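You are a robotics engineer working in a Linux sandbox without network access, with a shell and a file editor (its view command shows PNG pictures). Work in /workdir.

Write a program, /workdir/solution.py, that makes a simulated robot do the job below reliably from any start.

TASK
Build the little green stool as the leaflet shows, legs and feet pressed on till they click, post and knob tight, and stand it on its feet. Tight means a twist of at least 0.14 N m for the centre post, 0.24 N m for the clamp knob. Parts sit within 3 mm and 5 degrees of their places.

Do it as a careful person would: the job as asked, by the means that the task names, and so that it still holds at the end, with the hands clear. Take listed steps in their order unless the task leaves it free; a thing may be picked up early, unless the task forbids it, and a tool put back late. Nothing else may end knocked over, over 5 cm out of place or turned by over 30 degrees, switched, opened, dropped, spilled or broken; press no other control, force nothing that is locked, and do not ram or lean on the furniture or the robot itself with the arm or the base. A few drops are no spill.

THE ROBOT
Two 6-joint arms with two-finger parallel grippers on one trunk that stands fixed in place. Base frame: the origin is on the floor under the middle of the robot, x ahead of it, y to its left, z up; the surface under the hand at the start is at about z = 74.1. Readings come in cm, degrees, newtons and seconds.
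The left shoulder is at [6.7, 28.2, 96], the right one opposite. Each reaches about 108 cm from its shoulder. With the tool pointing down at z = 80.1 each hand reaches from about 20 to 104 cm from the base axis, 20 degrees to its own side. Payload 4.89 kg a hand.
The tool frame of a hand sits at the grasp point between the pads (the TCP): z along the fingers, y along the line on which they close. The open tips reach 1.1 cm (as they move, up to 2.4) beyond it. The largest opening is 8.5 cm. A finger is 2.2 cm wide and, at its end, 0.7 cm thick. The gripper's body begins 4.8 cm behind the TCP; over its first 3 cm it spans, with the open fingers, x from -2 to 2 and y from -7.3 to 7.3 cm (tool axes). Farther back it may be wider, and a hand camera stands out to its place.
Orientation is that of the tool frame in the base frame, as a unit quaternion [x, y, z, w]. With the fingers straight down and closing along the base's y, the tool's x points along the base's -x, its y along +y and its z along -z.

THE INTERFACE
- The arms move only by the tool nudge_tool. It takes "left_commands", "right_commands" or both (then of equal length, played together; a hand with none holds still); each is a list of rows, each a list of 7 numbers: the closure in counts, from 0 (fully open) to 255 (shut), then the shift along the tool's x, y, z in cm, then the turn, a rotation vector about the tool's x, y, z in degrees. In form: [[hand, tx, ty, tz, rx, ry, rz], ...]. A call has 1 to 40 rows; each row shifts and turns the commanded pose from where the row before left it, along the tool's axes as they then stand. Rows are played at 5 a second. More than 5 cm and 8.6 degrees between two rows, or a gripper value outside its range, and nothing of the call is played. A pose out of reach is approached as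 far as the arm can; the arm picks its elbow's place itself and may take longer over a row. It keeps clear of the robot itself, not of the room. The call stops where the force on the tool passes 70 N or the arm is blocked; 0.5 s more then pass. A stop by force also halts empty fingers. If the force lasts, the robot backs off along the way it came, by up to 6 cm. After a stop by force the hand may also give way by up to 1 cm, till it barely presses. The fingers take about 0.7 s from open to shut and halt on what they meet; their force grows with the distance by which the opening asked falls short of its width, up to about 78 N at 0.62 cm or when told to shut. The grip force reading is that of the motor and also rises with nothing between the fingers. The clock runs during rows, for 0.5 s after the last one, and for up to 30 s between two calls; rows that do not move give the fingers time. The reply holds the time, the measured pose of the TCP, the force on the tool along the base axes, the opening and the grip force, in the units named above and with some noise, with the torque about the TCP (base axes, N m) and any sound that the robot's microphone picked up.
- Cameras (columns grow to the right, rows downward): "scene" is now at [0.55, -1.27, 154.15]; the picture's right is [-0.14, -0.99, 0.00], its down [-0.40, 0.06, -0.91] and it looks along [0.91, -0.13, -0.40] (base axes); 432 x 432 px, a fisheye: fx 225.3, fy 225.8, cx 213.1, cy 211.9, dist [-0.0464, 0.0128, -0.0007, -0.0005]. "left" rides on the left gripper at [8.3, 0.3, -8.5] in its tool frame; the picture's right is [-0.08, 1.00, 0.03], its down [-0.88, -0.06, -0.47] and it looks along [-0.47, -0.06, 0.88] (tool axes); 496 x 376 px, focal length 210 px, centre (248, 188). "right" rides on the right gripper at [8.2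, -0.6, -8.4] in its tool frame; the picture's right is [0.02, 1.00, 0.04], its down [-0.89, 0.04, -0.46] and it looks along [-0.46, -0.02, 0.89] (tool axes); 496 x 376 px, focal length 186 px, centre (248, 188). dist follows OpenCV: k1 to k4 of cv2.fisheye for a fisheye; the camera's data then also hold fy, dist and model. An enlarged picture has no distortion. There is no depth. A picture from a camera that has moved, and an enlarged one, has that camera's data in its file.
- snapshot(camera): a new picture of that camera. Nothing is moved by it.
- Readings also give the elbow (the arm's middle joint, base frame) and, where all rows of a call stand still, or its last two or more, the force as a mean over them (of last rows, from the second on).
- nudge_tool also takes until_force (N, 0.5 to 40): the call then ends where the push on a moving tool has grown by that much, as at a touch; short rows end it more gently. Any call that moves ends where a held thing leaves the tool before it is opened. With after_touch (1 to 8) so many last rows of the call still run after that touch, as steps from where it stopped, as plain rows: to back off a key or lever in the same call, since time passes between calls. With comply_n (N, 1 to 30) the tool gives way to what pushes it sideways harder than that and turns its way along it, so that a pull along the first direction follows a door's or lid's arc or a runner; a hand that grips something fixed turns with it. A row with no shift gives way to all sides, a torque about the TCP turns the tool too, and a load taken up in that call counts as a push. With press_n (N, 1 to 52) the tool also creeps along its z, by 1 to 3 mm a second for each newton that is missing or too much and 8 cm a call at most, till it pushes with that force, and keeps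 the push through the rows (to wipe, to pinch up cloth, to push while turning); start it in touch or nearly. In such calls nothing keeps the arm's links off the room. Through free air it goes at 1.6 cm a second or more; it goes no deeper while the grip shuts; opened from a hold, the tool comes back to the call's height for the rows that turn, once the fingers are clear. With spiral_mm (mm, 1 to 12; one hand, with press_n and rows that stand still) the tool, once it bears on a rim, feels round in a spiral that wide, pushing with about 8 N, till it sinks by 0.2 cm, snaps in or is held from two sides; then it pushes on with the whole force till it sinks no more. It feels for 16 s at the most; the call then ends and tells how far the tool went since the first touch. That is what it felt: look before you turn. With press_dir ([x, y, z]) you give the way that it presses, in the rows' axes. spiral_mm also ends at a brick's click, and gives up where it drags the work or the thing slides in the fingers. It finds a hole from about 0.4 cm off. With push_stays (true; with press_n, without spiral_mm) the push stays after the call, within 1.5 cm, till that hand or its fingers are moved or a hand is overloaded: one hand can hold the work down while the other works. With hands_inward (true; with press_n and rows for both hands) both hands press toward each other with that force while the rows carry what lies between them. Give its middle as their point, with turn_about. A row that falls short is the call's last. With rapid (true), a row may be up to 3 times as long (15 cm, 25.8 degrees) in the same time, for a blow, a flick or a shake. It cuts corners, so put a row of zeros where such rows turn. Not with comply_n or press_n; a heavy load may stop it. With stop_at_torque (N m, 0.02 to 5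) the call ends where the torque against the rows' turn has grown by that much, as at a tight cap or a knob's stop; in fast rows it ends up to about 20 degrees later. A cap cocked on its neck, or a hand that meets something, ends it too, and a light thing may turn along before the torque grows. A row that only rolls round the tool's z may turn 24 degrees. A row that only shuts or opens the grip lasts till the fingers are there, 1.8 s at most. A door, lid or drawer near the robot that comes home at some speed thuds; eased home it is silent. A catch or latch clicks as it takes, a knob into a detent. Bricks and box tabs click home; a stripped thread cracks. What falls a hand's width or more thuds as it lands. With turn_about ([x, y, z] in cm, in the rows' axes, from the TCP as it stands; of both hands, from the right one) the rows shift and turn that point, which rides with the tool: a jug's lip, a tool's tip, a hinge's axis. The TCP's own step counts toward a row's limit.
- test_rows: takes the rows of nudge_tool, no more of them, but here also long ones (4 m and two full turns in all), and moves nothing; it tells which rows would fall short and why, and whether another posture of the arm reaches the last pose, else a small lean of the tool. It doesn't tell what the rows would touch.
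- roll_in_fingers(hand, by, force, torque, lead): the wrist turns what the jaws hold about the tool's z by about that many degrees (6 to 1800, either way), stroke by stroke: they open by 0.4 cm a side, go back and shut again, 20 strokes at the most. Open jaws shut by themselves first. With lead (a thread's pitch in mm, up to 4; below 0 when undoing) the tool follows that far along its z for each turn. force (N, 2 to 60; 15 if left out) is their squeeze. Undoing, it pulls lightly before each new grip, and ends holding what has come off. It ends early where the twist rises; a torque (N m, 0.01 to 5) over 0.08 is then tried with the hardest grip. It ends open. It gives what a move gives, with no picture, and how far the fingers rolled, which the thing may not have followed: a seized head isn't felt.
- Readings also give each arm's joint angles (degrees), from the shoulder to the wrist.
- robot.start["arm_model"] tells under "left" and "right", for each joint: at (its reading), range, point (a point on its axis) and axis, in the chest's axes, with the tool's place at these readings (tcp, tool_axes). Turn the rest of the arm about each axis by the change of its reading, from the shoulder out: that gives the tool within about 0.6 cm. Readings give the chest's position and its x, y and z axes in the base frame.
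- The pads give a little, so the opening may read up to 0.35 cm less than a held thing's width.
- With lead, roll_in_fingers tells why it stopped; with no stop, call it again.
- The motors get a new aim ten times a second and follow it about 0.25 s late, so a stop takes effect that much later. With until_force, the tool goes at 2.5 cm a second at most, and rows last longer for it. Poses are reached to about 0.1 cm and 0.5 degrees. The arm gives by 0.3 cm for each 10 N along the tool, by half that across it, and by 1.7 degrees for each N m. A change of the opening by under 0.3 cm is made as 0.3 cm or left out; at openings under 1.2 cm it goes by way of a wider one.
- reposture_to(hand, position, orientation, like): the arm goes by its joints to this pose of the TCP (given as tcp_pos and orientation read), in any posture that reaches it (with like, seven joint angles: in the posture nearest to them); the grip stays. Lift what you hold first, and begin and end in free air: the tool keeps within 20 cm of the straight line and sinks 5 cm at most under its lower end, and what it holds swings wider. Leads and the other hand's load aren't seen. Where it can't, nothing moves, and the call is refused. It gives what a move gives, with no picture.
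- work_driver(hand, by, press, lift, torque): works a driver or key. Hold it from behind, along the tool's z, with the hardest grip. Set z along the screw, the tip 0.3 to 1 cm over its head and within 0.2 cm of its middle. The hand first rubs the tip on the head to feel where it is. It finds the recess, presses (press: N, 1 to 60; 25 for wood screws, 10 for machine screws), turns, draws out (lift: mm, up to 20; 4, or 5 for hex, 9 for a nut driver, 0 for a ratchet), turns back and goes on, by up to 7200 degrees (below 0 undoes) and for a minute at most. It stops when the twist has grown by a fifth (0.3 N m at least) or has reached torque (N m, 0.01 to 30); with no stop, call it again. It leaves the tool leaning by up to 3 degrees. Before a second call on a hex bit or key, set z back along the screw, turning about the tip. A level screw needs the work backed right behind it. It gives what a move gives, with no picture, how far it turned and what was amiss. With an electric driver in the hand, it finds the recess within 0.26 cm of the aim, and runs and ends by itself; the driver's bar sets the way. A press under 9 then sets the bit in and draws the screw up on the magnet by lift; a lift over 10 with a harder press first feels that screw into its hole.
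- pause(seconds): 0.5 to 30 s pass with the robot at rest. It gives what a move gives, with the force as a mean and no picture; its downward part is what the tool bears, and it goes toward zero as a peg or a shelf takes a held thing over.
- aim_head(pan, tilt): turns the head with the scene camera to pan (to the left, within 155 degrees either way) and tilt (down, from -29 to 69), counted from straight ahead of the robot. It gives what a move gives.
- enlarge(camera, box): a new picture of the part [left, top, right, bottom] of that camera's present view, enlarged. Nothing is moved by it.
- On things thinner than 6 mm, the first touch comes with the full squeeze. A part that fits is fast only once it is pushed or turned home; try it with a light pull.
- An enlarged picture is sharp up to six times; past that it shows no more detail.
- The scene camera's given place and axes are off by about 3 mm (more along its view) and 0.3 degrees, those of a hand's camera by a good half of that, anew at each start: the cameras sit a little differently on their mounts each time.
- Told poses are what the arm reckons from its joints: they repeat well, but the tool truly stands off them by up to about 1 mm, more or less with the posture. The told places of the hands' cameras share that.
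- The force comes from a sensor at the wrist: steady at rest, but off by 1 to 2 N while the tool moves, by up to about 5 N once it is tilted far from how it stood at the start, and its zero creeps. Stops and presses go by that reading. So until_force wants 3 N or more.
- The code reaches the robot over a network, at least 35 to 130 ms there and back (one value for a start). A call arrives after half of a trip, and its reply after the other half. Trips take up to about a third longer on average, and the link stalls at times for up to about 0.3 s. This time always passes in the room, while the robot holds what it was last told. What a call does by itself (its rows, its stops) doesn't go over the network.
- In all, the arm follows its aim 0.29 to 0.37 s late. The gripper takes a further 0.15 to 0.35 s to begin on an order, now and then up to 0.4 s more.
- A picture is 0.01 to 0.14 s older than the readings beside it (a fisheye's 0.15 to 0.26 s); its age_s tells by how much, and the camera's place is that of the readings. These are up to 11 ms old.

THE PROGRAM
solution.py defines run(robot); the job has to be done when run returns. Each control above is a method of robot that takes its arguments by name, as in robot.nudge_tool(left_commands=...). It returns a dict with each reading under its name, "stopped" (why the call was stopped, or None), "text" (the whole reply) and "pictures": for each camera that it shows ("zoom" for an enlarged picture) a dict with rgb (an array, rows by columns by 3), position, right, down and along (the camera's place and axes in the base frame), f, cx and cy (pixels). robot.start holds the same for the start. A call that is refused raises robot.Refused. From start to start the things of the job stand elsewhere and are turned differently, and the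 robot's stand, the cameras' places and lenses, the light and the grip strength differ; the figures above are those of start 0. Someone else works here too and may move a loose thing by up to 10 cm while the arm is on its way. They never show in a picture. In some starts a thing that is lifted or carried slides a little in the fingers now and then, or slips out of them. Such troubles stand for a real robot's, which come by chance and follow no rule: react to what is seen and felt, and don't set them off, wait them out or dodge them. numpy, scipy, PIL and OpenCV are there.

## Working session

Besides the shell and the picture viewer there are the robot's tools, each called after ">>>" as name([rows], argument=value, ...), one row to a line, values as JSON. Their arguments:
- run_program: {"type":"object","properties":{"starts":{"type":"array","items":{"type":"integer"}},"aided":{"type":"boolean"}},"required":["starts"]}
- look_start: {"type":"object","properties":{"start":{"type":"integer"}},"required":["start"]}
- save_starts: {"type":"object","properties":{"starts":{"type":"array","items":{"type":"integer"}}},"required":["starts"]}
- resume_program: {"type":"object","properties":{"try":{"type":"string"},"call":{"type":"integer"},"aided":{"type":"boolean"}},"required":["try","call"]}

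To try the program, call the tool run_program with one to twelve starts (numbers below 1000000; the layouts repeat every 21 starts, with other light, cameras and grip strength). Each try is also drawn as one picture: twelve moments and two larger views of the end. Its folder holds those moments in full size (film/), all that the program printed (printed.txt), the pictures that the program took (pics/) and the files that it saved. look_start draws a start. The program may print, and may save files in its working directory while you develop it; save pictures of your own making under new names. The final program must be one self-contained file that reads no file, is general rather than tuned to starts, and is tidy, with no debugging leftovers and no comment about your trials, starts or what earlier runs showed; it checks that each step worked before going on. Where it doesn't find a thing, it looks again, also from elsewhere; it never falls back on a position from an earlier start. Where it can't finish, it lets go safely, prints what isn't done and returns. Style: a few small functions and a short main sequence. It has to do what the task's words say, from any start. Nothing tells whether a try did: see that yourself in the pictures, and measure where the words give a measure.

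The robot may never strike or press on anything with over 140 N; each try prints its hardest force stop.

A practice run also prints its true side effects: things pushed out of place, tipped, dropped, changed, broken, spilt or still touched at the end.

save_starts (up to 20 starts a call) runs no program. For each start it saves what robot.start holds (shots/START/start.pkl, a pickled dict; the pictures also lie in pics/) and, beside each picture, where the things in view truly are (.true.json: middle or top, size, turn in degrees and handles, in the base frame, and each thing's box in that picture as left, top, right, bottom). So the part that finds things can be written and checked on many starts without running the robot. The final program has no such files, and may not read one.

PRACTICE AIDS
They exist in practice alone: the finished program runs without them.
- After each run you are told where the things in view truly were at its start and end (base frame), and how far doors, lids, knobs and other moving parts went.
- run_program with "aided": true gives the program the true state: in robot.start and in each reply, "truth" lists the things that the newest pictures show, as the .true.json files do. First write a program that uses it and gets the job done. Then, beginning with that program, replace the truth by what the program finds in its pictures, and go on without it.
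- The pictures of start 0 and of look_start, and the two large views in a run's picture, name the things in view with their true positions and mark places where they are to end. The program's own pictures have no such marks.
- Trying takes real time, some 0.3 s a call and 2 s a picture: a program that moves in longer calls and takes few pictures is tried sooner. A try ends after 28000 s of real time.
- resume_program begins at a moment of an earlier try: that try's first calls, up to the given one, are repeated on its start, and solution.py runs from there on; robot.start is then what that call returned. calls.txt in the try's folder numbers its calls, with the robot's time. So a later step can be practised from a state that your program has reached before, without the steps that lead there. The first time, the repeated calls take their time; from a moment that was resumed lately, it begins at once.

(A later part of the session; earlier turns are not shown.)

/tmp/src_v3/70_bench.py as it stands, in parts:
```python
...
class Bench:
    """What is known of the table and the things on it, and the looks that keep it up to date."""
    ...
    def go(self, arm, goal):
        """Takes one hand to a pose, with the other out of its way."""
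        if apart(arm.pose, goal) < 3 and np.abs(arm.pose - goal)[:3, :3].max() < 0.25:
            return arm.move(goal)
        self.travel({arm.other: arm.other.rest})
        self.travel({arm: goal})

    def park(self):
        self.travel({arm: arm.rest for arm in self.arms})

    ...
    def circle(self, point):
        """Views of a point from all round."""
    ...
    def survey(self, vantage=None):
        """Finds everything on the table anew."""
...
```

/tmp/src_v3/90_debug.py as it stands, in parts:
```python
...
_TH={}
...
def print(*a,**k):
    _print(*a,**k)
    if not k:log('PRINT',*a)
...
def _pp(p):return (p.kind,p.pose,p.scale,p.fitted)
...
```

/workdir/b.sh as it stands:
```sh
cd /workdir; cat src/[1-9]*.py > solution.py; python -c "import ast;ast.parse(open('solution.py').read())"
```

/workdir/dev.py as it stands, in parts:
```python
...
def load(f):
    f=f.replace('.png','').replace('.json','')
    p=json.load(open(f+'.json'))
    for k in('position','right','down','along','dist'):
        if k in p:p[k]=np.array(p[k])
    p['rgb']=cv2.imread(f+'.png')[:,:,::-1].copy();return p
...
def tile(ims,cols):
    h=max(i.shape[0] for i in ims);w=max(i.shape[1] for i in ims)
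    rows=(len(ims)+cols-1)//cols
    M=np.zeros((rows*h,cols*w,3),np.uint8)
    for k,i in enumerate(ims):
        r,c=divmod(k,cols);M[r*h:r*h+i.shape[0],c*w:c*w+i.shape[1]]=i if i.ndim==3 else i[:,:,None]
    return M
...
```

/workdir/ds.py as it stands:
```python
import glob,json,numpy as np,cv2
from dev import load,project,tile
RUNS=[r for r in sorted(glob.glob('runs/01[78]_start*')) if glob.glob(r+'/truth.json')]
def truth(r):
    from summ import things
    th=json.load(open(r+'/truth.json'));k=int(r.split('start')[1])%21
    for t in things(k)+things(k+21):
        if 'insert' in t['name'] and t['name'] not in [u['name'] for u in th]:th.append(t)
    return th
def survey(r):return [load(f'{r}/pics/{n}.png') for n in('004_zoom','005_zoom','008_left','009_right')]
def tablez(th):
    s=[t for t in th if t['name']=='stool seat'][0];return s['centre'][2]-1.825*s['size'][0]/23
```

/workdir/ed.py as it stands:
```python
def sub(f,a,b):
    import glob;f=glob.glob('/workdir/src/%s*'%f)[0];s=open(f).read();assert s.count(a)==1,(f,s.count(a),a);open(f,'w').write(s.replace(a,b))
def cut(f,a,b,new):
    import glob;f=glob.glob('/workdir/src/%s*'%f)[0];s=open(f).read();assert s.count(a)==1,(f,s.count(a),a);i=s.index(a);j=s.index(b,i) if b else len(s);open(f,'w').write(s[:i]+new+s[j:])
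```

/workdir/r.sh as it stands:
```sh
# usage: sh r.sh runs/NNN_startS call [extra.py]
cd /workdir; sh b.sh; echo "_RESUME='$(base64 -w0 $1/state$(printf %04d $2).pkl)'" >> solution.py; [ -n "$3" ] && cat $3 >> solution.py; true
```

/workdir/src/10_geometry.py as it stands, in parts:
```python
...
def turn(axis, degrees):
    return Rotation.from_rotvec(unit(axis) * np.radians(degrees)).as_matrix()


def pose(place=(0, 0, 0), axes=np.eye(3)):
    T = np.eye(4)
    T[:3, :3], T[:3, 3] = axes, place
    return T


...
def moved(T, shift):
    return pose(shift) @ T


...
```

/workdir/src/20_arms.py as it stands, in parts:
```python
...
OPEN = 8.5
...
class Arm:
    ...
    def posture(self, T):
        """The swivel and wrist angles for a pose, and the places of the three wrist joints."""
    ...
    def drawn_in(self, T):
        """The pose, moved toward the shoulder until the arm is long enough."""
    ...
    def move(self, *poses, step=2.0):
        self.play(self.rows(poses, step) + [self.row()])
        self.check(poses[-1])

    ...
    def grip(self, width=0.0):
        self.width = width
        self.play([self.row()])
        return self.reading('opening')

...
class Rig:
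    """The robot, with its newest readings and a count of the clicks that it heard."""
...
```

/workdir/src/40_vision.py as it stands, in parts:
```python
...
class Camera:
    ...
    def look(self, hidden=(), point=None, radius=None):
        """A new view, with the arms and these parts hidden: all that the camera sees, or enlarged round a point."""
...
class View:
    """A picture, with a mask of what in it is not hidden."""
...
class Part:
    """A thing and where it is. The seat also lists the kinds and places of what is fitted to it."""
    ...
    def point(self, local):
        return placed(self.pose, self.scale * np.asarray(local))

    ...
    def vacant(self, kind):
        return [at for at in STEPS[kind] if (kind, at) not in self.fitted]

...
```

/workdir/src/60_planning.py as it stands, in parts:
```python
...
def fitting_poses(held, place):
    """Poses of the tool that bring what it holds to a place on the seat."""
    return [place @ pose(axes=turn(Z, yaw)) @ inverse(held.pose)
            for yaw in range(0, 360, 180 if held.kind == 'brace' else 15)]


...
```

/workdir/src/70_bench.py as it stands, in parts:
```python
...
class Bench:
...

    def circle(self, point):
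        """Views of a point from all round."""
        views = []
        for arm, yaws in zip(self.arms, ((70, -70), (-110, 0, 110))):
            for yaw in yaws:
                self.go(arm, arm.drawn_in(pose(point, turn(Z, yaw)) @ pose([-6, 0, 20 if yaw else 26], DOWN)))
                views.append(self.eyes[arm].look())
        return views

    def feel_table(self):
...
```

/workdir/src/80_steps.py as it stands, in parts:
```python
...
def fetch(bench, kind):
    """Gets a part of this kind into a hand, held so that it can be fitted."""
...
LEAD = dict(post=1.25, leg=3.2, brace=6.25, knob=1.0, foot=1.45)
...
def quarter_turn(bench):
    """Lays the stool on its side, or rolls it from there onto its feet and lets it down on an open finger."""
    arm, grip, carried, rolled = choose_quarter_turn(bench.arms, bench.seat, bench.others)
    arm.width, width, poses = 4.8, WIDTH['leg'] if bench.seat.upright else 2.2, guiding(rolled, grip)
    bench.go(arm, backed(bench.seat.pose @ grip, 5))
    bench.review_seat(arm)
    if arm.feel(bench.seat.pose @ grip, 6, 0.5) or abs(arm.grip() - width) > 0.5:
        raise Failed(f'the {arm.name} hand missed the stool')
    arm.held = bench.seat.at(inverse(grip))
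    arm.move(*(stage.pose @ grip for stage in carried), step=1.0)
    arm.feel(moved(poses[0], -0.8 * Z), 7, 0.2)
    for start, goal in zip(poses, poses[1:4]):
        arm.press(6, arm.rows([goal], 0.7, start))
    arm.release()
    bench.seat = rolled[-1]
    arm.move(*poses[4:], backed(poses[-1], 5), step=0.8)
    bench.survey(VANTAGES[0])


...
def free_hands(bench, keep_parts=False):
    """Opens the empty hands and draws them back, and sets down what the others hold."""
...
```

```bash
cd /workdir && python - <<'E'
from ed import *
sub('80',"if bench.seat.upright else 2.2,","if bench.seat.upright else 2.4,")
sub('70','''                views.append(self.eyes[arm].look())
        return views
''','''                views.append(self.eyes[arm].look((), *window))
        return views
''')
sub('70','def circle(self, point):','def circle(self, point, *window):')
E
cat > x_drop.py <<'E'

import os
def _shoot(b,tag):
    views=b.circle(b.seat.centre,b.seat.point(4*Z),17);b.park();views.append(b.scene.look((),b.seat.point(5*Z),20))
    th=_TH['l']
    _pk.dump(dict(views=[(v.told,v.focal,v.centre,v.rgb.astype('f2'),v.clear.astype('u1'),v.camera.error) for v in views],seat=_pp(b.seat),fixed=list(map(_pp,b.fixed)),loose=list(map(_pp,b.loose)),table=b.table,truth=th),open(f'lost_{tag}.pkl','wb'))
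def _drop(b,kind,rng):
    arm=fetch(b,kind);at=b.seat.vacant(kind)[rng.integers(len(b.seat.vacant(kind)))]
    p=b.seat.point(np.multiply(at,(*rng.uniform(.3,.85,2),1))+[*rng.uniform(-3,3,2)*(kind=='brace'),0])
    T=min(fitting_poses(arm.held,pose(p+(LEAD[kind]+1.5)*Z,b.seat.pose[:3,:3]@turn(Z,rng.uniform(-40,40))@turn(rng.normal(size=3),8))),key=lambda T:abs(arm.posture(T)[0][3]))
    b.go(arm,arm.drawn_in(T));arm.held=None;arm.grip(OPEN);arm.move(arm.drawn_in(moved(arm.pose,6*Z)));b.survey()
E
cp x_drop.py /tmp/x1.py; cat >> /tmp/x1.py <<'E'
def run(robot):
    b=Bench(Rig(robot));rng=np.random.default_rng(1)
    _shoot(b,'none')
    for i in range(2):
        keep=[p for p in b.loose if p.kind!='leg' or np.linalg.norm(p.middle-b.seat.middle)>14];b.loose=keep
        _drop(b,'leg',rng);_shoot(b,'leg%d'%i)
E
grep -n "== mount\|== tight" -A2 runs/022_start13/log.txt | grep -v "GRASP\|--\|pick" | cut -c1-40 | tr '\n' ';'; ls runs/022_start13/state* | tr '\n' ' ' | sed 's/runs.022_start13.state//g';  ls runs/022_start14/state* | tr '\n' ' ' | sed 's/runs.022_start14.state//g'
```

```text
66:== mount post real 75;143:== tighten post real 176;144-  #97 t175  R19 [75.2, -4.96, 87.09];145-  #98 t178 {'until_force': 5} R10 [7;181:== mount leg real 290;217:== mount leg real 338;269:== mount leg real 444;323:== mount leg real 552;356:== mount leg real 582;409:== mount brace real 677;442:== mount knob real 719;444-  #315 t618  R17 [48.02, -32.89, 120;496:== tighten knob real 801;497-  #351 t677  L19 [75.52, -3.84, 91.0;498-  #352 t680 {'until_force': 5} L11 [;550:== mount foot real 1123;585:== mount foot real 1183;619:== mount foot real 1233;660:== mount foot real 1310;0004.pkl 0039.pkl 0096.pkl 0133.pkl 0158.pkl 0196.pkl 0236.pkl 0245.pkl 0253.pkl 0292.pkl 0314.pkl 0350.pkl 0403.pkl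 0427.pkl 0450.pkl 0479.pkl 0508.pkl 0524.pkl 0540.pkl 0541.pkl 0004.pkl 0038.pkl 0094.pkl 0121.pkl 0146.pkl 0182.pkl 0191.pkl 0199.pkl 0236.pkl 0274.pkl 0286.pkl 0294.pkl 0312.pkl 0318.pkl 0336.pkl 0342.pkl 0360.pkl 0366.pkl 0384.pkl 0390.pkl 0408.pkl 0414.pkl 0432.pkl 0438.pkl 0456.pkl 0462.pkl 0480.pkl 0481.pkl 
```

```bash
cd /workdir && sh r.sh runs/022_start13 196 /tmp/x1.py
```

```text
(no output)
```

>>> resume_program(try="022_start13", call=196, aided=true)

```text
start 13: the program crashed; ended at 515 s after 74 calls; force stops 0; side effects: ks leg1 on the floor; the hand isn't clear of ks leg2; picture: runs/026_start13/film.png
truly, at the start (base frame, cm): stool seat middle [87.5, -1.7, 75.1], turned -80.0 degrees; cross brace middle [94.7, -43.3, 75.2], turned 121.0 degrees; centre post middle [64.5, 30.5, 75.4], turned -19.0 degrees; stool leg middle [68.9, 38.2, 75.2], turned 36.0 degrees; stool leg middle [85.9, 13.0, 74.8], turned -89.0 degrees; stool leg middle [96.6, 24.7, 74.8], turned 100.0 degrees; stool leg middle [85.9, 22.1, 81.3], turned -61.0 degrees; clamp knob middle [69.4, 21.3, 75.0], turned 135.0 degrees; rubber foot middle [69.1, -26.4, 75.2], turned 145.0 degrees; rubber foot middle [77.4, -41.9, 75.2], turned 120.0 degrees; rubber foot middle [80.1, -29.5, 75.2], turned -5.0 degrees; rubber foot middle [71.9, -36.3, 75.2], turned -171.0 degrees; stool leg insert middle [76.9, 26.5, 74.8], turned -87.0 degrees; stool brace insert middle [85.6, -33.9, 74.0], turned -74.0 degrees
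truly, at the end (base frame, cm): stool seat middle [75.5, -4.3, 75.1], turned -83.0 degrees; cross brace middle [94.7, -43.3, 75.2], turned 121.0 degrees; centre post middle [75.5, -4.3, 79.8], turned 26.0 degrees; stool leg middle [82.5, -12.1, 81.1], turned -66.0 degrees; stool leg middle [12.9, -33.0, 0.8], turned 52.0 degrees; stool leg middle [99.4, 32.1, 74.8], turned -11.0 degrees; stool leg middle [80.5, 4.9, 81.1], turned 20.0 degrees; clamp knob middle [68.6, 21.5, 75.0], turned 135.0 degrees; rubber foot middle [69.1, -26.4, 75.2], turned 145.0 degrees; rubber foot middle [77.4, -41.9, 75.2], turned 120.0 degrees; rubber foot middle [80.1, -29.5, 75.2], turned -5.0 degrees; rubber foot middle [71.9, -36.3, 75.2], turned -171.0 degrees; stool leg insert middle [76.3, 26.7, 74.8], turned -87.0 degrees; stool leaflet middle [115.0, 3.0, 86.5], turned -87.0 degrees; pink cover middle [128.8, 47.3, 75.2], its own corners [[120.1, 57.3, 77.0], [126.9, 41.6, 73.6], [134.8, 33.5, 73.6], [137.2, 61.9, 73.6]], 30% lying open
Traceback (most recent call last):
  File "solution.py", line 1691, in run
    _drop(b,'leg',rng);_shoot(b,'leg%d'%i)
    ~~~~~^^^^^^^^^^^^^
  File "solution.py", line 1682, in _drop
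    arm=fetch(b,kind);at=b.seat.vacant(kind)[rng.integers(len(b.seat.vacant(kind)))]
  File "solution.py", line 1339, in fetch
    arm = next((arm for arm in bench.arms if arm.held), None) or pick(bench, kind, places)
                                                                 ~~~~^^^^^^^^^^^^^^^^^^^^^
  File "solution.py", line 1625, in w
    r=f(*a,**k)
  File "solution.py", line 1271, in pick
    arm.held = close_on(arm, part)
               ~~~~~~~~^^^^^^^^^^^
  File "solution.py", line 1241, in close_on
    raise Failed(f'the {arm.name} hand missed the {part.kind}')
<run_path>.Failed: the left hand missed the leg
```

```bash
cd /workdir && cp x_drop.py /tmp/x2.py; cat >> /tmp/x2.py <<'E'
def run(robot):
    b=Bench(Rig(robot));_shoot(b,'brace')
E
sh r.sh runs/022_start14 294 /tmp/x2.py
```

```text
(no output)
```

>>> resume_program(try="022_start14", call=294, aided=true)

```text
start 14: the program ran to its end; ended at 566 s after 18 calls; force stops 0; side effects: none; picture: runs/027_start14/film.png
truly, at the start (base frame, cm): stool seat middle [87.5, 9.3, 76.2], turned -126.0 degrees; cross brace middle [86.7, -23.4, 76.2], turned 94.0 degrees; centre post middle [64.1, 44.4, 76.4], turned 180.0 degrees; stool leg middle [75.0, 28.1, 76.2], turned -144.0 degrees; stool leg middle [83.0, 51.4, 82.1], turned -48.0 degrees; stool leg middle [97.9, 42.0, 75.9], turned -43.0 degrees; stool leg middle [91.7, 54.2, 75.9], turned 117.0 degrees; clamp knob middle [74.5, -8.7, 76.1], turned 56.0 degrees; rubber foot middle [74.3, -28.5, 76.3], turned 5.0 degrees; rubber foot middle [73.8, -20.7, 76.3], turned -113.0 degrees; rubber foot middle [72.9, -14.4, 76.3], turned -162.0 degrees; rubber foot middle [67.3, 30.3, 76.2], turned 93.0 degrees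; stool leg insert middle [77.7, 40.5, 75.9], turned -81.0 degrees; stool brace insert middle [83.4, -19.1, 75.1], turned -94.0 degrees
truly, at the end (base frame, cm): stool seat middle [72.9, 7.8, 76.2], turned -92.0 degrees; cross brace middle [68.8, 0.4, 82.7], turned 97.0 degrees; centre post middle [72.9, 7.8, 80.6], turned 85.0 degrees; stool leg middle [78.3, -0.6, 81.9], turned -15.0 degrees; stool leg middle [79.0, 15.7, 81.9], turned 54.0 degrees; stool leg middle [67.5, 16.2, 81.9], turned 102.0 degrees; stool leg middle [66.8, -0.2, 81.9], turned -27.0 degrees; clamp knob middle [74.5, -8.7, 76.1], turned 56.0 degrees; rubber foot middle [74.3, -28.5, 76.3], turned 5.0 degrees; rubber foot middle [73.8, -20.7, 76.3], turned -113.0 degrees; rubber foot middle [72.9, -14.4, 76.3], turned -162.0 degrees; rubber foot middle [67.3, 30.3, 76.2], turned 93.0 degrees; desk fan vanes middle [45.3, -75.3, 121.9], turned to 0.0 degrees (shut 0.0, open 180.0); desk fan speed dial middle [45.0, -72.5, 100.1], turned to 0.0 degrees (shut 0.0, open 120.0)
truly, parts that move: desk fan vanes turns from 0 (shut) to 180 (open) degrees: 0 at the start, 0 to 0 on the way, 0 at the end; desk fan speed dial turns from 0 (shut) to 120 (open) degrees: 0 at the start, 0 to 0 on the way, 0 at the end
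```

```bash
cd /workdir && cat > lost.py <<'E'
from vt import *
import pickle
class Cam:pass
def lost(f):
    d=pickle.load(open(f,'rb'));vs=[]
    for told,focal,centre,rgb,clear,err in d['views']:
        v=View.__new__(View);v.told,v.focal,v.centre,v.rgb,v.clear=told,focal,centre,rgb.astype('f4'),clear.astype('f4');v.camera=Cam();v.camera.error=err;vs.append(v)
    return vs,Part(*d['seat']),[Part(*p) for p in d['fixed']],[Part(*p) for p in d['loose']],d['table'],d['truth']
if __name__=='__main__':
    ims=[]
    for f in sys.argv[1:]:ims+=[cv2.resize(np.uint8(v.rgb[...,::-1]*(.6+.4*v.clear[...,None])),(400,303)) for v in lost(f)[0]]
    cv2.imwrite('/tmp/m.png',tile(ims,3))
E
ls runs/02[67]*/lost*; python lost.py runs/026_start13/lost_leg1.pkl runs/027_start14/lost_brace.pkl
```

```text
runs/026_start13/lost_leg0.pkl
runs/026_start13/lost_none.pkl
runs/027_start14/lost_brace.pklTraceback (most recent call last):
  File "/workdir/lost.py", line 11, in <module>
    for f in sys.argv[1:]:ims+=[cv2.resize(np.uint8(v.rgb[...,::-1]*(.6+.4*v.clear[...,None])),(400,303)) for v in lost(f)[0]]
                                                                                                                   ~~~~^^^
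  File "/workdir/lost.py", line 5, in lost
    d=pickle.load(open(f,'rb'));vs=[]
                  ~~~~^^^^^^^^
FileNotFoundError: [Errno 2] No such file or directory: 'runs/026_start13/lost_leg1.pkl'
```

View /tmp/m.png

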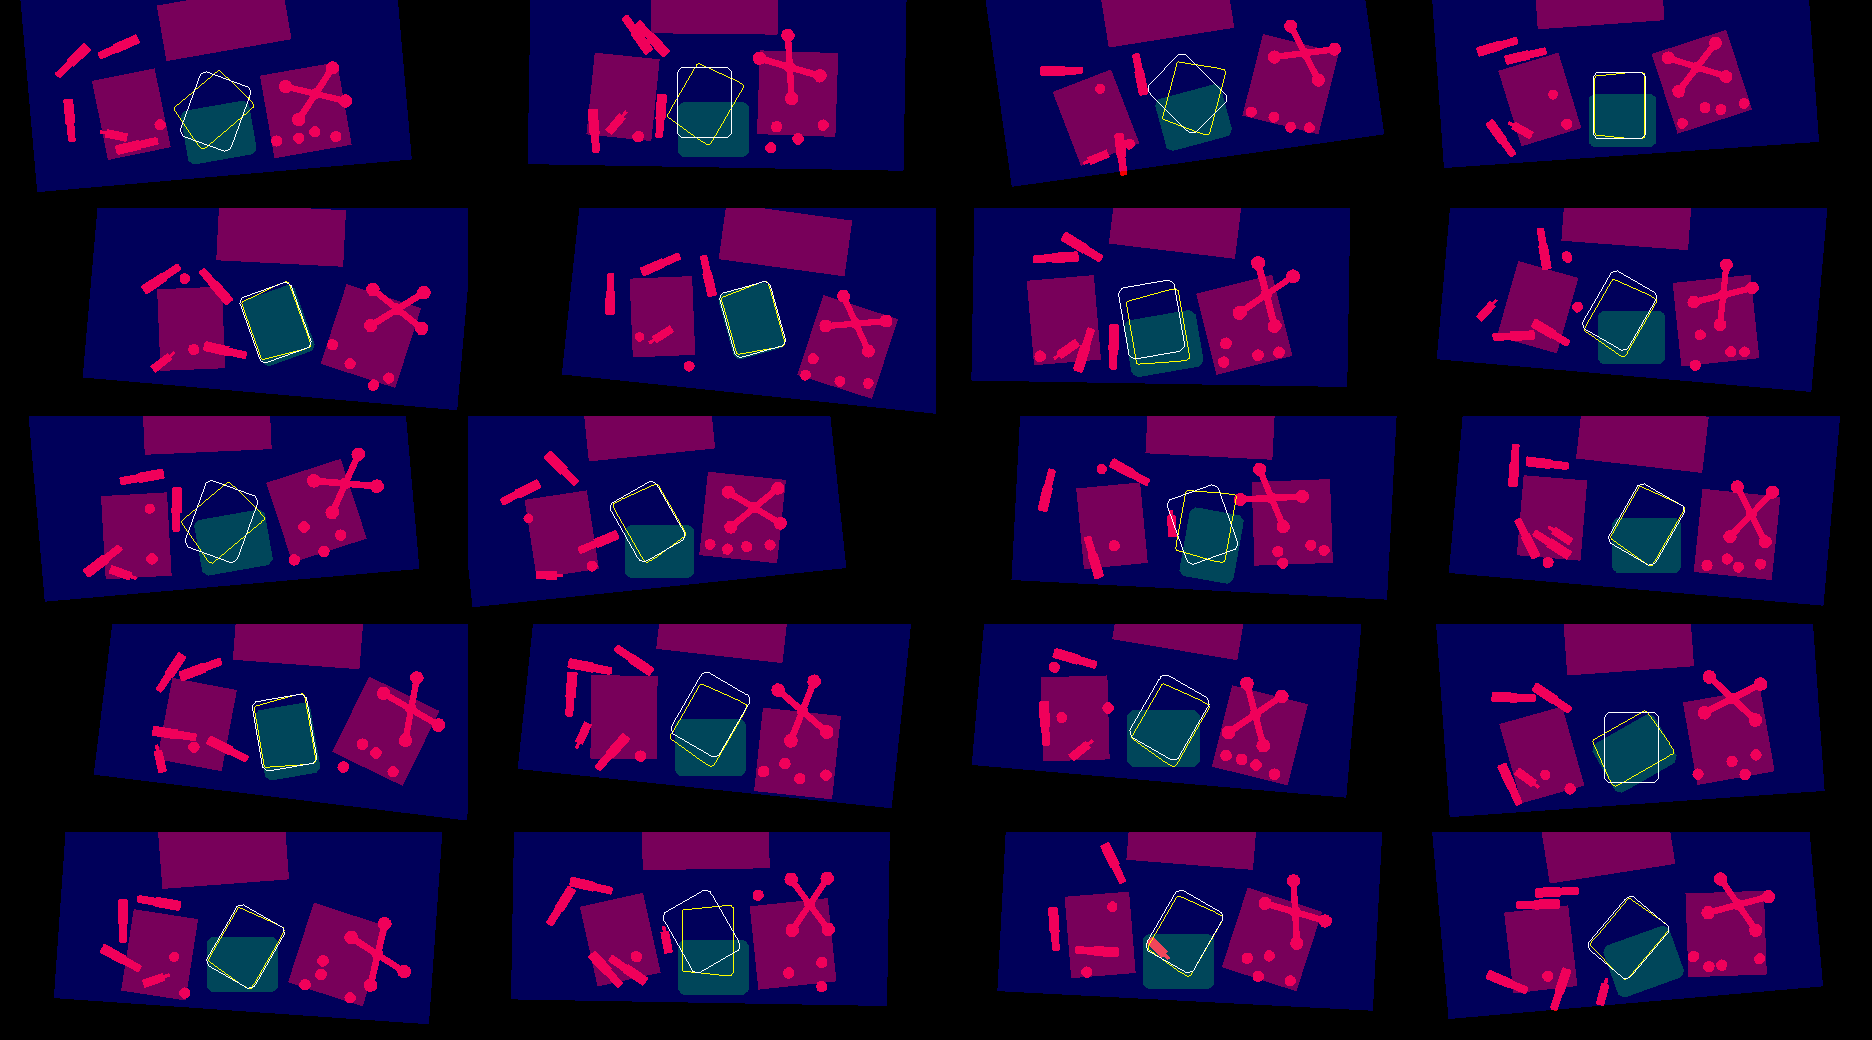

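```bash
cd /workdir && python lost.py runs/027_start14/lost_brace.pkl; cp x_drop.py /tmp/x1.py; sed -i 's/at=b.seat.vacant(kind)\[.*$/at=max(STEPS[kind],key=lambda a:b.seat.point(a)[0]+rng.uniform(0,8))/; s/uniform(.3,.85,2)/uniform(.3,.6,2)/' /tmp/x1.py; cat >> /tmp/x1.py <<'E'
def run(robot):
    b=Bench(Rig(robot));rng=np.random.default_rng(2);i=0
    for _ in range(4):
        b.loose=[p for p in b.loose if p.kind!='leg' or np.linalg.norm(p.middle-b.seat.middle)>14]
        try:_drop(b,'leg',rng);_shoot(b,'leg%d'%i);i+=1
        except Failed as e:print(e);free_hands(b);b.survey()
        if i==2:break
E
sh r.sh runs/022_start13 196 /tmp/x1.py
```

```text
(no output)
```

View /tmp/m.png

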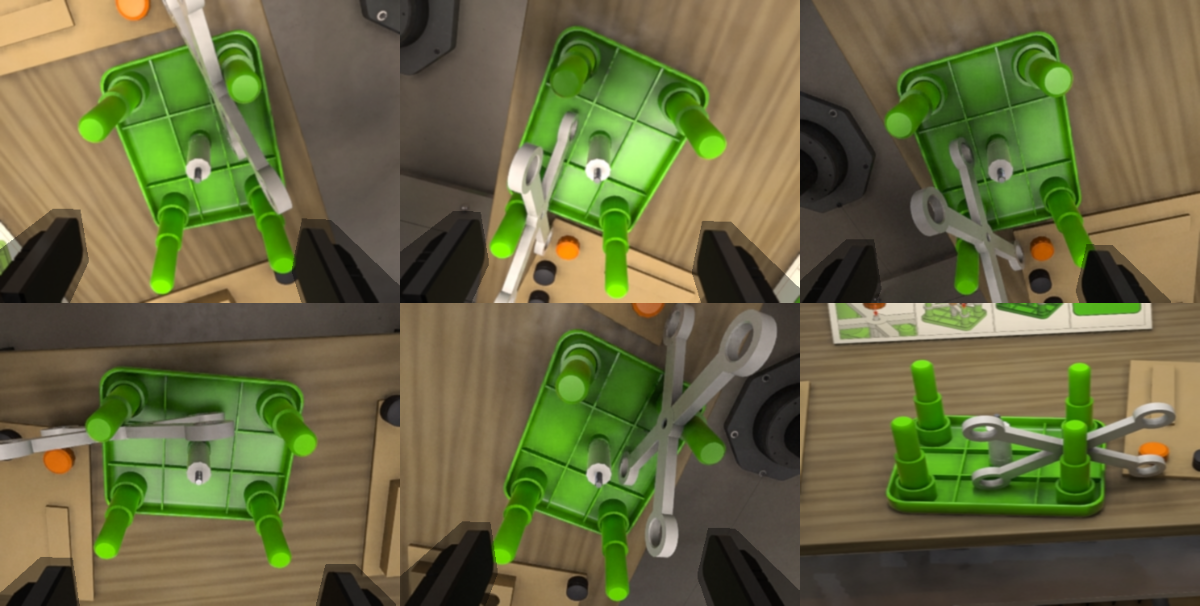

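>>> resume_program(try="022_start13", call=196, aided=true)

```text
start 13: the program ran to its end; ended at 592 s after 117 calls; force stops 0; side effects: none; picture: runs/028_start13/film.png
truly, at the start (base frame, cm): stool seat middle [87.5, -1.7, 75.1], turned -80.0 degrees; cross brace middle [94.7, -43.3, 75.2], turned 121.0 degrees; centre post middle [64.5, 30.5, 75.4], turned -19.0 degrees; stool leg middle [68.9, 38.2, 75.2], turned 36.0 degrees; stool leg middle [85.9, 13.0, 74.8], turned -89.0 degrees; stool leg middle [96.6, 24.7, 74.8], turned 100.0 degrees; stool leg middle [85.9, 22.1, 81.3], turned -61.0 degrees; clamp knob middle [69.4, 21.3, 75.0], turned 135.0 degrees; rubber foot middle [69.1, -26.4, 75.2], turned 145.0 degrees; rubber foot middle [77.4, -41.9, 75.2], turned 120.0 degrees; rubber foot middle [80.1, -29.5, 75.2], turned -5.0 degrees; rubber foot middle [71.9, -36.3, 75.2], turned -171.0 degrees; stool leg insert middle [76.9, 26.5, 74.8], turned -87.0 degrees; stool brace insert middle [85.6, -33.9, 74.0], turned -74.0 degrees
truly, at the end (base frame, cm): stool seat middle [75.5, -4.3, 75.1], turned -83.0 degrees; cross brace middle [94.7, -43.3, 75.2], turned 121.0 degrees; centre post middle [75.5, -4.3, 79.8], turned 26.0 degrees; stool leg middle [82.4, -12.2, 81.1], turned -66.0 degrees; stool leg middle [89.8, 3.2, 76.0], turned -131.0 degrees; stool leg middle [80.4, -9.7, 82.1], turned -137.0 degrees; stool leg middle [80.5, 4.9, 81.1], turned 20.0 degrees; clamp knob middle [68.6, 21.5, 75.0], turned 135.0 degrees; rubber foot middle [69.1, -26.4, 75.2], turned 145.0 degrees; rubber foot middle [77.4, -41.9, 75.2], turned 120.0 degrees; rubber foot middle [80.1, -29.5, 75.2], turned -5.0 degrees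; rubber foot middle [71.9, -36.3, 75.2], turned -171.0 degrees
the left hand missed the leg
```

```bash
cd /workdir && sh b.sh && wc -l src/*.py && cat src/10_geometry.py src/20_arms.py
```

```text
   73 src/10_geometry.py
  195 src/20_arms.py
   81 src/30_shapes.py
  215 src/40_vision.py
  231 src/50_survey.py
  265 src/60_planning.py
  170 src/70_bench.py
  352 src/80_steps.py
   91 src/90_debug.py
 1673 total
"""Builds the little green stool: post, legs, brace, knob, feet; then stands it up.

Lengths are in cm, angles in degrees, poses are 4 x 4 matrices in the base frame.
Every part's own z points up as it sits on the upside-down seat, from its lower end.
"""
import contextlib
import copy
import itertools

import cv2
import numpy as np
from scipy import ndimage
from scipy.spatial import ConvexHull
from scipy.spatial.transform import Rotation

X, Y, Z = np.eye(3)
DOWN = np.diag([-1.0, 1.0, -1.0])


class Failed(Exception):
    """A step did not work."""


# ---------------------------------------------------------------- geometry

def unit(v):
    return np.asarray(v, float) / (np.linalg.norm(v, axis=-1, keepdims=True) + 1e-12)


def turn(axis, degrees):
    return Rotation.from_rotvec(unit(axis) * np.radians(degrees)).as_matrix()


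def pose(place=(0, 0, 0), axes=np.eye(3)):
    T = np.eye(4)
    T[:3, :3], T[:3, 3] = axes, place
    return T


def frame(z, x):
    """Axes with this z, and with x as near to the given one as can be."""
    z = unit(z)
    y = unit(np.cross(z, x))
    return np.stack([np.cross(y, z), y, z], axis=1)


def moved(T, shift):
    return pose(shift) @ T


def backed(T, distance):
    """The tool's pose, drawn back along its fingers."""
    return T @ pose(-distance * Z)


def placed(T, points):
    return np.asarray(points) @ T[:3, :3].T + T[:3, 3]


def angle(a, b):
    return np.degrees(np.arccos(np.clip(unit(a) @ unit(b), -1, 1)))


def apart(A, B):
    return np.linalg.norm(A[:3, 3] - B[:3, 3])


def heading(v):
    return np.degrees(np.arctan2(v[1], v[0]))


inverse = np.linalg.inv


# ---------------------------------------------------------------- the arms

OPEN = 8.5
STIFFNESS = 19.0
ARM_REACH = 80.5
ROLL_LIMIT = 168.0


class Arm:
    """One arm. The right one is reckoned as the mirror image of the left."""

    def __init__(self, rig, name, side):
        self.rig, self.name, self.side = rig, name, side
        self.mirror = np.diag([1.0, side, 1.0, 1.0])
        self.base = np.array([6.0, 42.0 * side, 96.0])
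        self.rest = pose([48, 33 * side, 120], DOWN)
        self.width, self.held, self.zero = OPEN, None, np.zeros(2)

    @property
    def other(self):
        return self.rig.right if self is self.rig.left else self.rig.left

    def reading(self, what):
        return np.array(self.rig.state[f'{self.name}_{what}'])

    @property
    def pose(self):
        return pose(self.reading('tcp_pos'), Rotation.from_quat(self.reading('orientation')).as_matrix())

    def posture(self, T):
        """The swivel and wrist angles for a pose, and the places of the three wrist joints."""
        T = self.mirror @ moved(T, -self.base) @ self.mirror
        last = T[:3, 3] - 24.2 * T[:3, 2]
        swivel = heading(last) + np.degrees(np.arcsin(13.4 / max(np.hypot(*last[:2]), 13.5)))
        plane = turn(Z, swivel)
        R = plane.T @ T[:3, :3] @ DOWN
        pitch = np.arctan2(R[0, 2], R[2, 2])
        wrist = np.degrees([pitch, -np.arcsin(np.clip(R[1, 2], -1, 1)), np.arctan2(R[1, 0], R[1, 1])])
        middle = last - plane @ [10 * np.cos(pitch), 0, -10 * np.sin(pitch)]
        joints = np.array([middle + 13.4 * plane[:, 1], middle, last])
        return np.array([swivel, *wrist]), joints * [1, self.side, 1] + self.base

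    def reaches(self, T, spare=0.0):
        (_, pitch, lean, roll), joints = self.posture(T)
        stretch = np.linalg.norm(joints[0] - self.base)
        return (25 < stretch < ARM_REACH - spare and abs(roll) < ROLL_LIMIT - 2 * spare
                and abs(lean) < 70 and abs(pitch) < 80)

    def balls(self, T, width):
        """Balls that fill the hand, the wrist and the end of the forearm."""
        joints = self.posture(T)[1]
        forearm = joints[0] + np.outer((8, 16, 24), unit(self.base - joints[0]))
        centres = np.vstack([joints, joints[:2].mean(0), forearm])
        return np.vstack([hand_balls(T, width), np.insert(centres, 3, 7, axis=1)])

    def oriented(self, angles):
        swivel, pitch, lean, roll = angles
        R = turn(Z, swivel) @ turn(Y, pitch) @ turn(X, lean) @ turn(Z, roll) @ DOWN
        return self.mirror[:3, :3] @ R @ self.mirror[:3, :3]

    def rolls(self, T, roll):
        """Poses from this one on, in which only the wrist rolls, up to this angle."""
        *others, first = self.posture(T)[0]
        return [pose(T[:3, 3], self.oriented([*others, a]))
                for a in np.linspace(first, roll, int(abs(roll - first) / 22) + 2)]

    def unwound(self, T):
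        """The pose, or the same with the fingers swapped, whichever needs less roll of the wrist."""
        return min((T, T @ pose(axes=turn(Z, 180))), key=lambda T: abs(self.posture(T)[0][3]))

    def drawn_in(self, T):
        """The pose, moved toward the shoulder until the arm is long enough."""
        for _ in range(30):
            out = self.posture(T)[1][0] - self.base
            if np.linalg.norm(out) < ARM_REACH:
                break
            T = moved(T, -0.5 * unit(out * [1, 1, 0]))
        return T

    def way(self, goal, height=0.0):
        """Poses that lead to the goal by way of this height, without winding up the wrist."""
        start, end = (self.drawn_in(moved(T, max(height - T[2, 3], 0) * Z)) for T in (self.pose, goal))
        first, last = self.posture(start)[0], self.posture(end)[0]
        shift = end[:3, 3] - start[:3, 3]
        count = int(max(np.linalg.norm(shift) / 4.4, angle(start[:3, 2], end[:3, 2]) / 5.5)) + 1
        roll = last[3] - first[3] + last[0] - first[0]
        early = np.array([0, 0, 0, roll - np.clip(roll, -5 * count, 5 * count)])
        return self.rolls(start, first[3] + early[3]) + [
            self.drawn_in(pose(start[:3, 3] + f * shift, self.oriented((1 - f) * (first + early) + f * last)))
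            for f in np.linspace(0, 1, count + 1)[1:]] + [goal]

    def row(self, shift=(0, 0, 0), spin=(0, 0, 0)):
        return [float(v) for v in (np.clip(255 * (1 - self.width / OPEN), 0, 255), *shift, *spin)]

    def rows(self, poses, step=4.6, start=None):
        rows, A = [], self.pose if start is None else start
        for B in poses:
            shift = B[:3, 3] - A[:3, 3]
            spin = Rotation.from_matrix(A[:3, :3].T @ B[:3, :3]).as_rotvec(degrees=True)
            length, size = np.linalg.norm(shift), np.linalg.norm(spin)
            if length < 1e-4 and np.abs(spin[:2]).max() < 1e-3 and size < 23:
                rows += [self.row(spin=spin * Z)] * int(size > 0.01)
            else:
                count = int(max(length / step, size / 8.2)) + 1
                rows += [self.row(shift / count @ A[:3, :3] @ turn(spin, size * i / count), spin / count)
                         for i in range(count)]
            A = B
        return rows or [self.row()]

    def play(self, rows, **options):
        return self.rig.play({self: rows}, **options)

    def check(self, goal):
        if apart(self.pose, goal) > 1.2 or np.abs(self.pose - goal)[:3, :3].max() > 0.08:
            raise Failed(f'the {self.name} hand did not get to its place')

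    def move(self, *poses, step=2.0):
        self.play(self.rows(poses, step) + [self.row()])
        self.check(poses[-1])

    def travel_rows(self, goal, height=0.0):
        way = self.way(goal, height)
        return self.rows(way[:-1]) + self.rows([goal], 2.0, way[-2]) + [self.row()]

    def feel(self, goal, force=5.0, step=0.3):
        """Goes toward the goal, and tells whether a touch stopped it."""
        return self.play(self.rows([goal], step), until_force=force)

    def grip(self, width=0.0):
        self.width = width
        self.play([self.row()])
        return self.reading('opening')

    @property
    def strain(self):
        """The upward force on the tool, and the twist about the vertical."""
        return np.array([self.reading('contact_force')[2], self.reading('moment')[2]]) - self.zero

    def tare(self):
        self.play([self.row()] * 2)
        self.zero = self.zero + self.strain

    def press(self, force, rows=None, **options):
        """Presses downward, through these rows or standing still."""
        return self.play(rows or [self.row()] * 8, press_n=force, press_dir=(-self.pose[2, :3]).tolist(), **options)

    def rise(self, height):
        self.play([self.row(height * self.pose[2, :3])] + [self.row()] * 3)

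    def ease(self):
        self.rise(max(self.strain[0] - 1, 0) / STIFFNESS)

    @property
    def empty(self):
        return self.reading('opening') < 1 or self.reading('gripper_force') < 3

    def release(self):
        self.held = None
        self.grip(min(self.reading('opening') + 1.8, OPEN))


class Rig:
    """The robot, with its newest readings and a count of the clicks that it heard."""

    def __init__(self, robot):
        self.robot, self.state, self.clicks = robot, dict(robot.start), 0
        self.left, self.right = self.arms = Arm(self, 'left', 1), Arm(self, 'right', -1)

    def call(self, name, **arguments):
        try:
            reply = getattr(self.robot, name)(**arguments)
        except self.robot.Refused as refusal:
            raise Failed(f'{name} was refused: {refusal}') from refusal
        self.state.update(reply)
        self.clicks += sum(line.startswith('heard') and ('snap' in line or 'click' in line)
                           for line in reply['text'].splitlines())
        for arm in self.arms:
            if arm.held and arm.empty:
                kind, arm.held = arm.held.kind, None
                raise Failed(f'the {kind} slipped out of the {arm.name} hand')
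        return reply

    def play(self, rows, **options):
        """Plays rows for one arm or both, and tells whether something stopped them."""
        count = max(map(len, rows.values()))
        rows = {f'{arm.name}_commands': own + [arm.row()] * (count - len(own)) for arm, own in rows.items()}
        return any(self.call('nudge_tool', **{key: own[i:i + 40] for key, own in rows.items()}, **options)['stopped']
                   for i in range(0, count, 40))

    def travel(self, goals, height=0.0):
        self.play({arm: arm.travel_rows(goal, height) for arm, goal in goals.items()})
        for arm, goal in goals.items():
            arm.check(goal)
```

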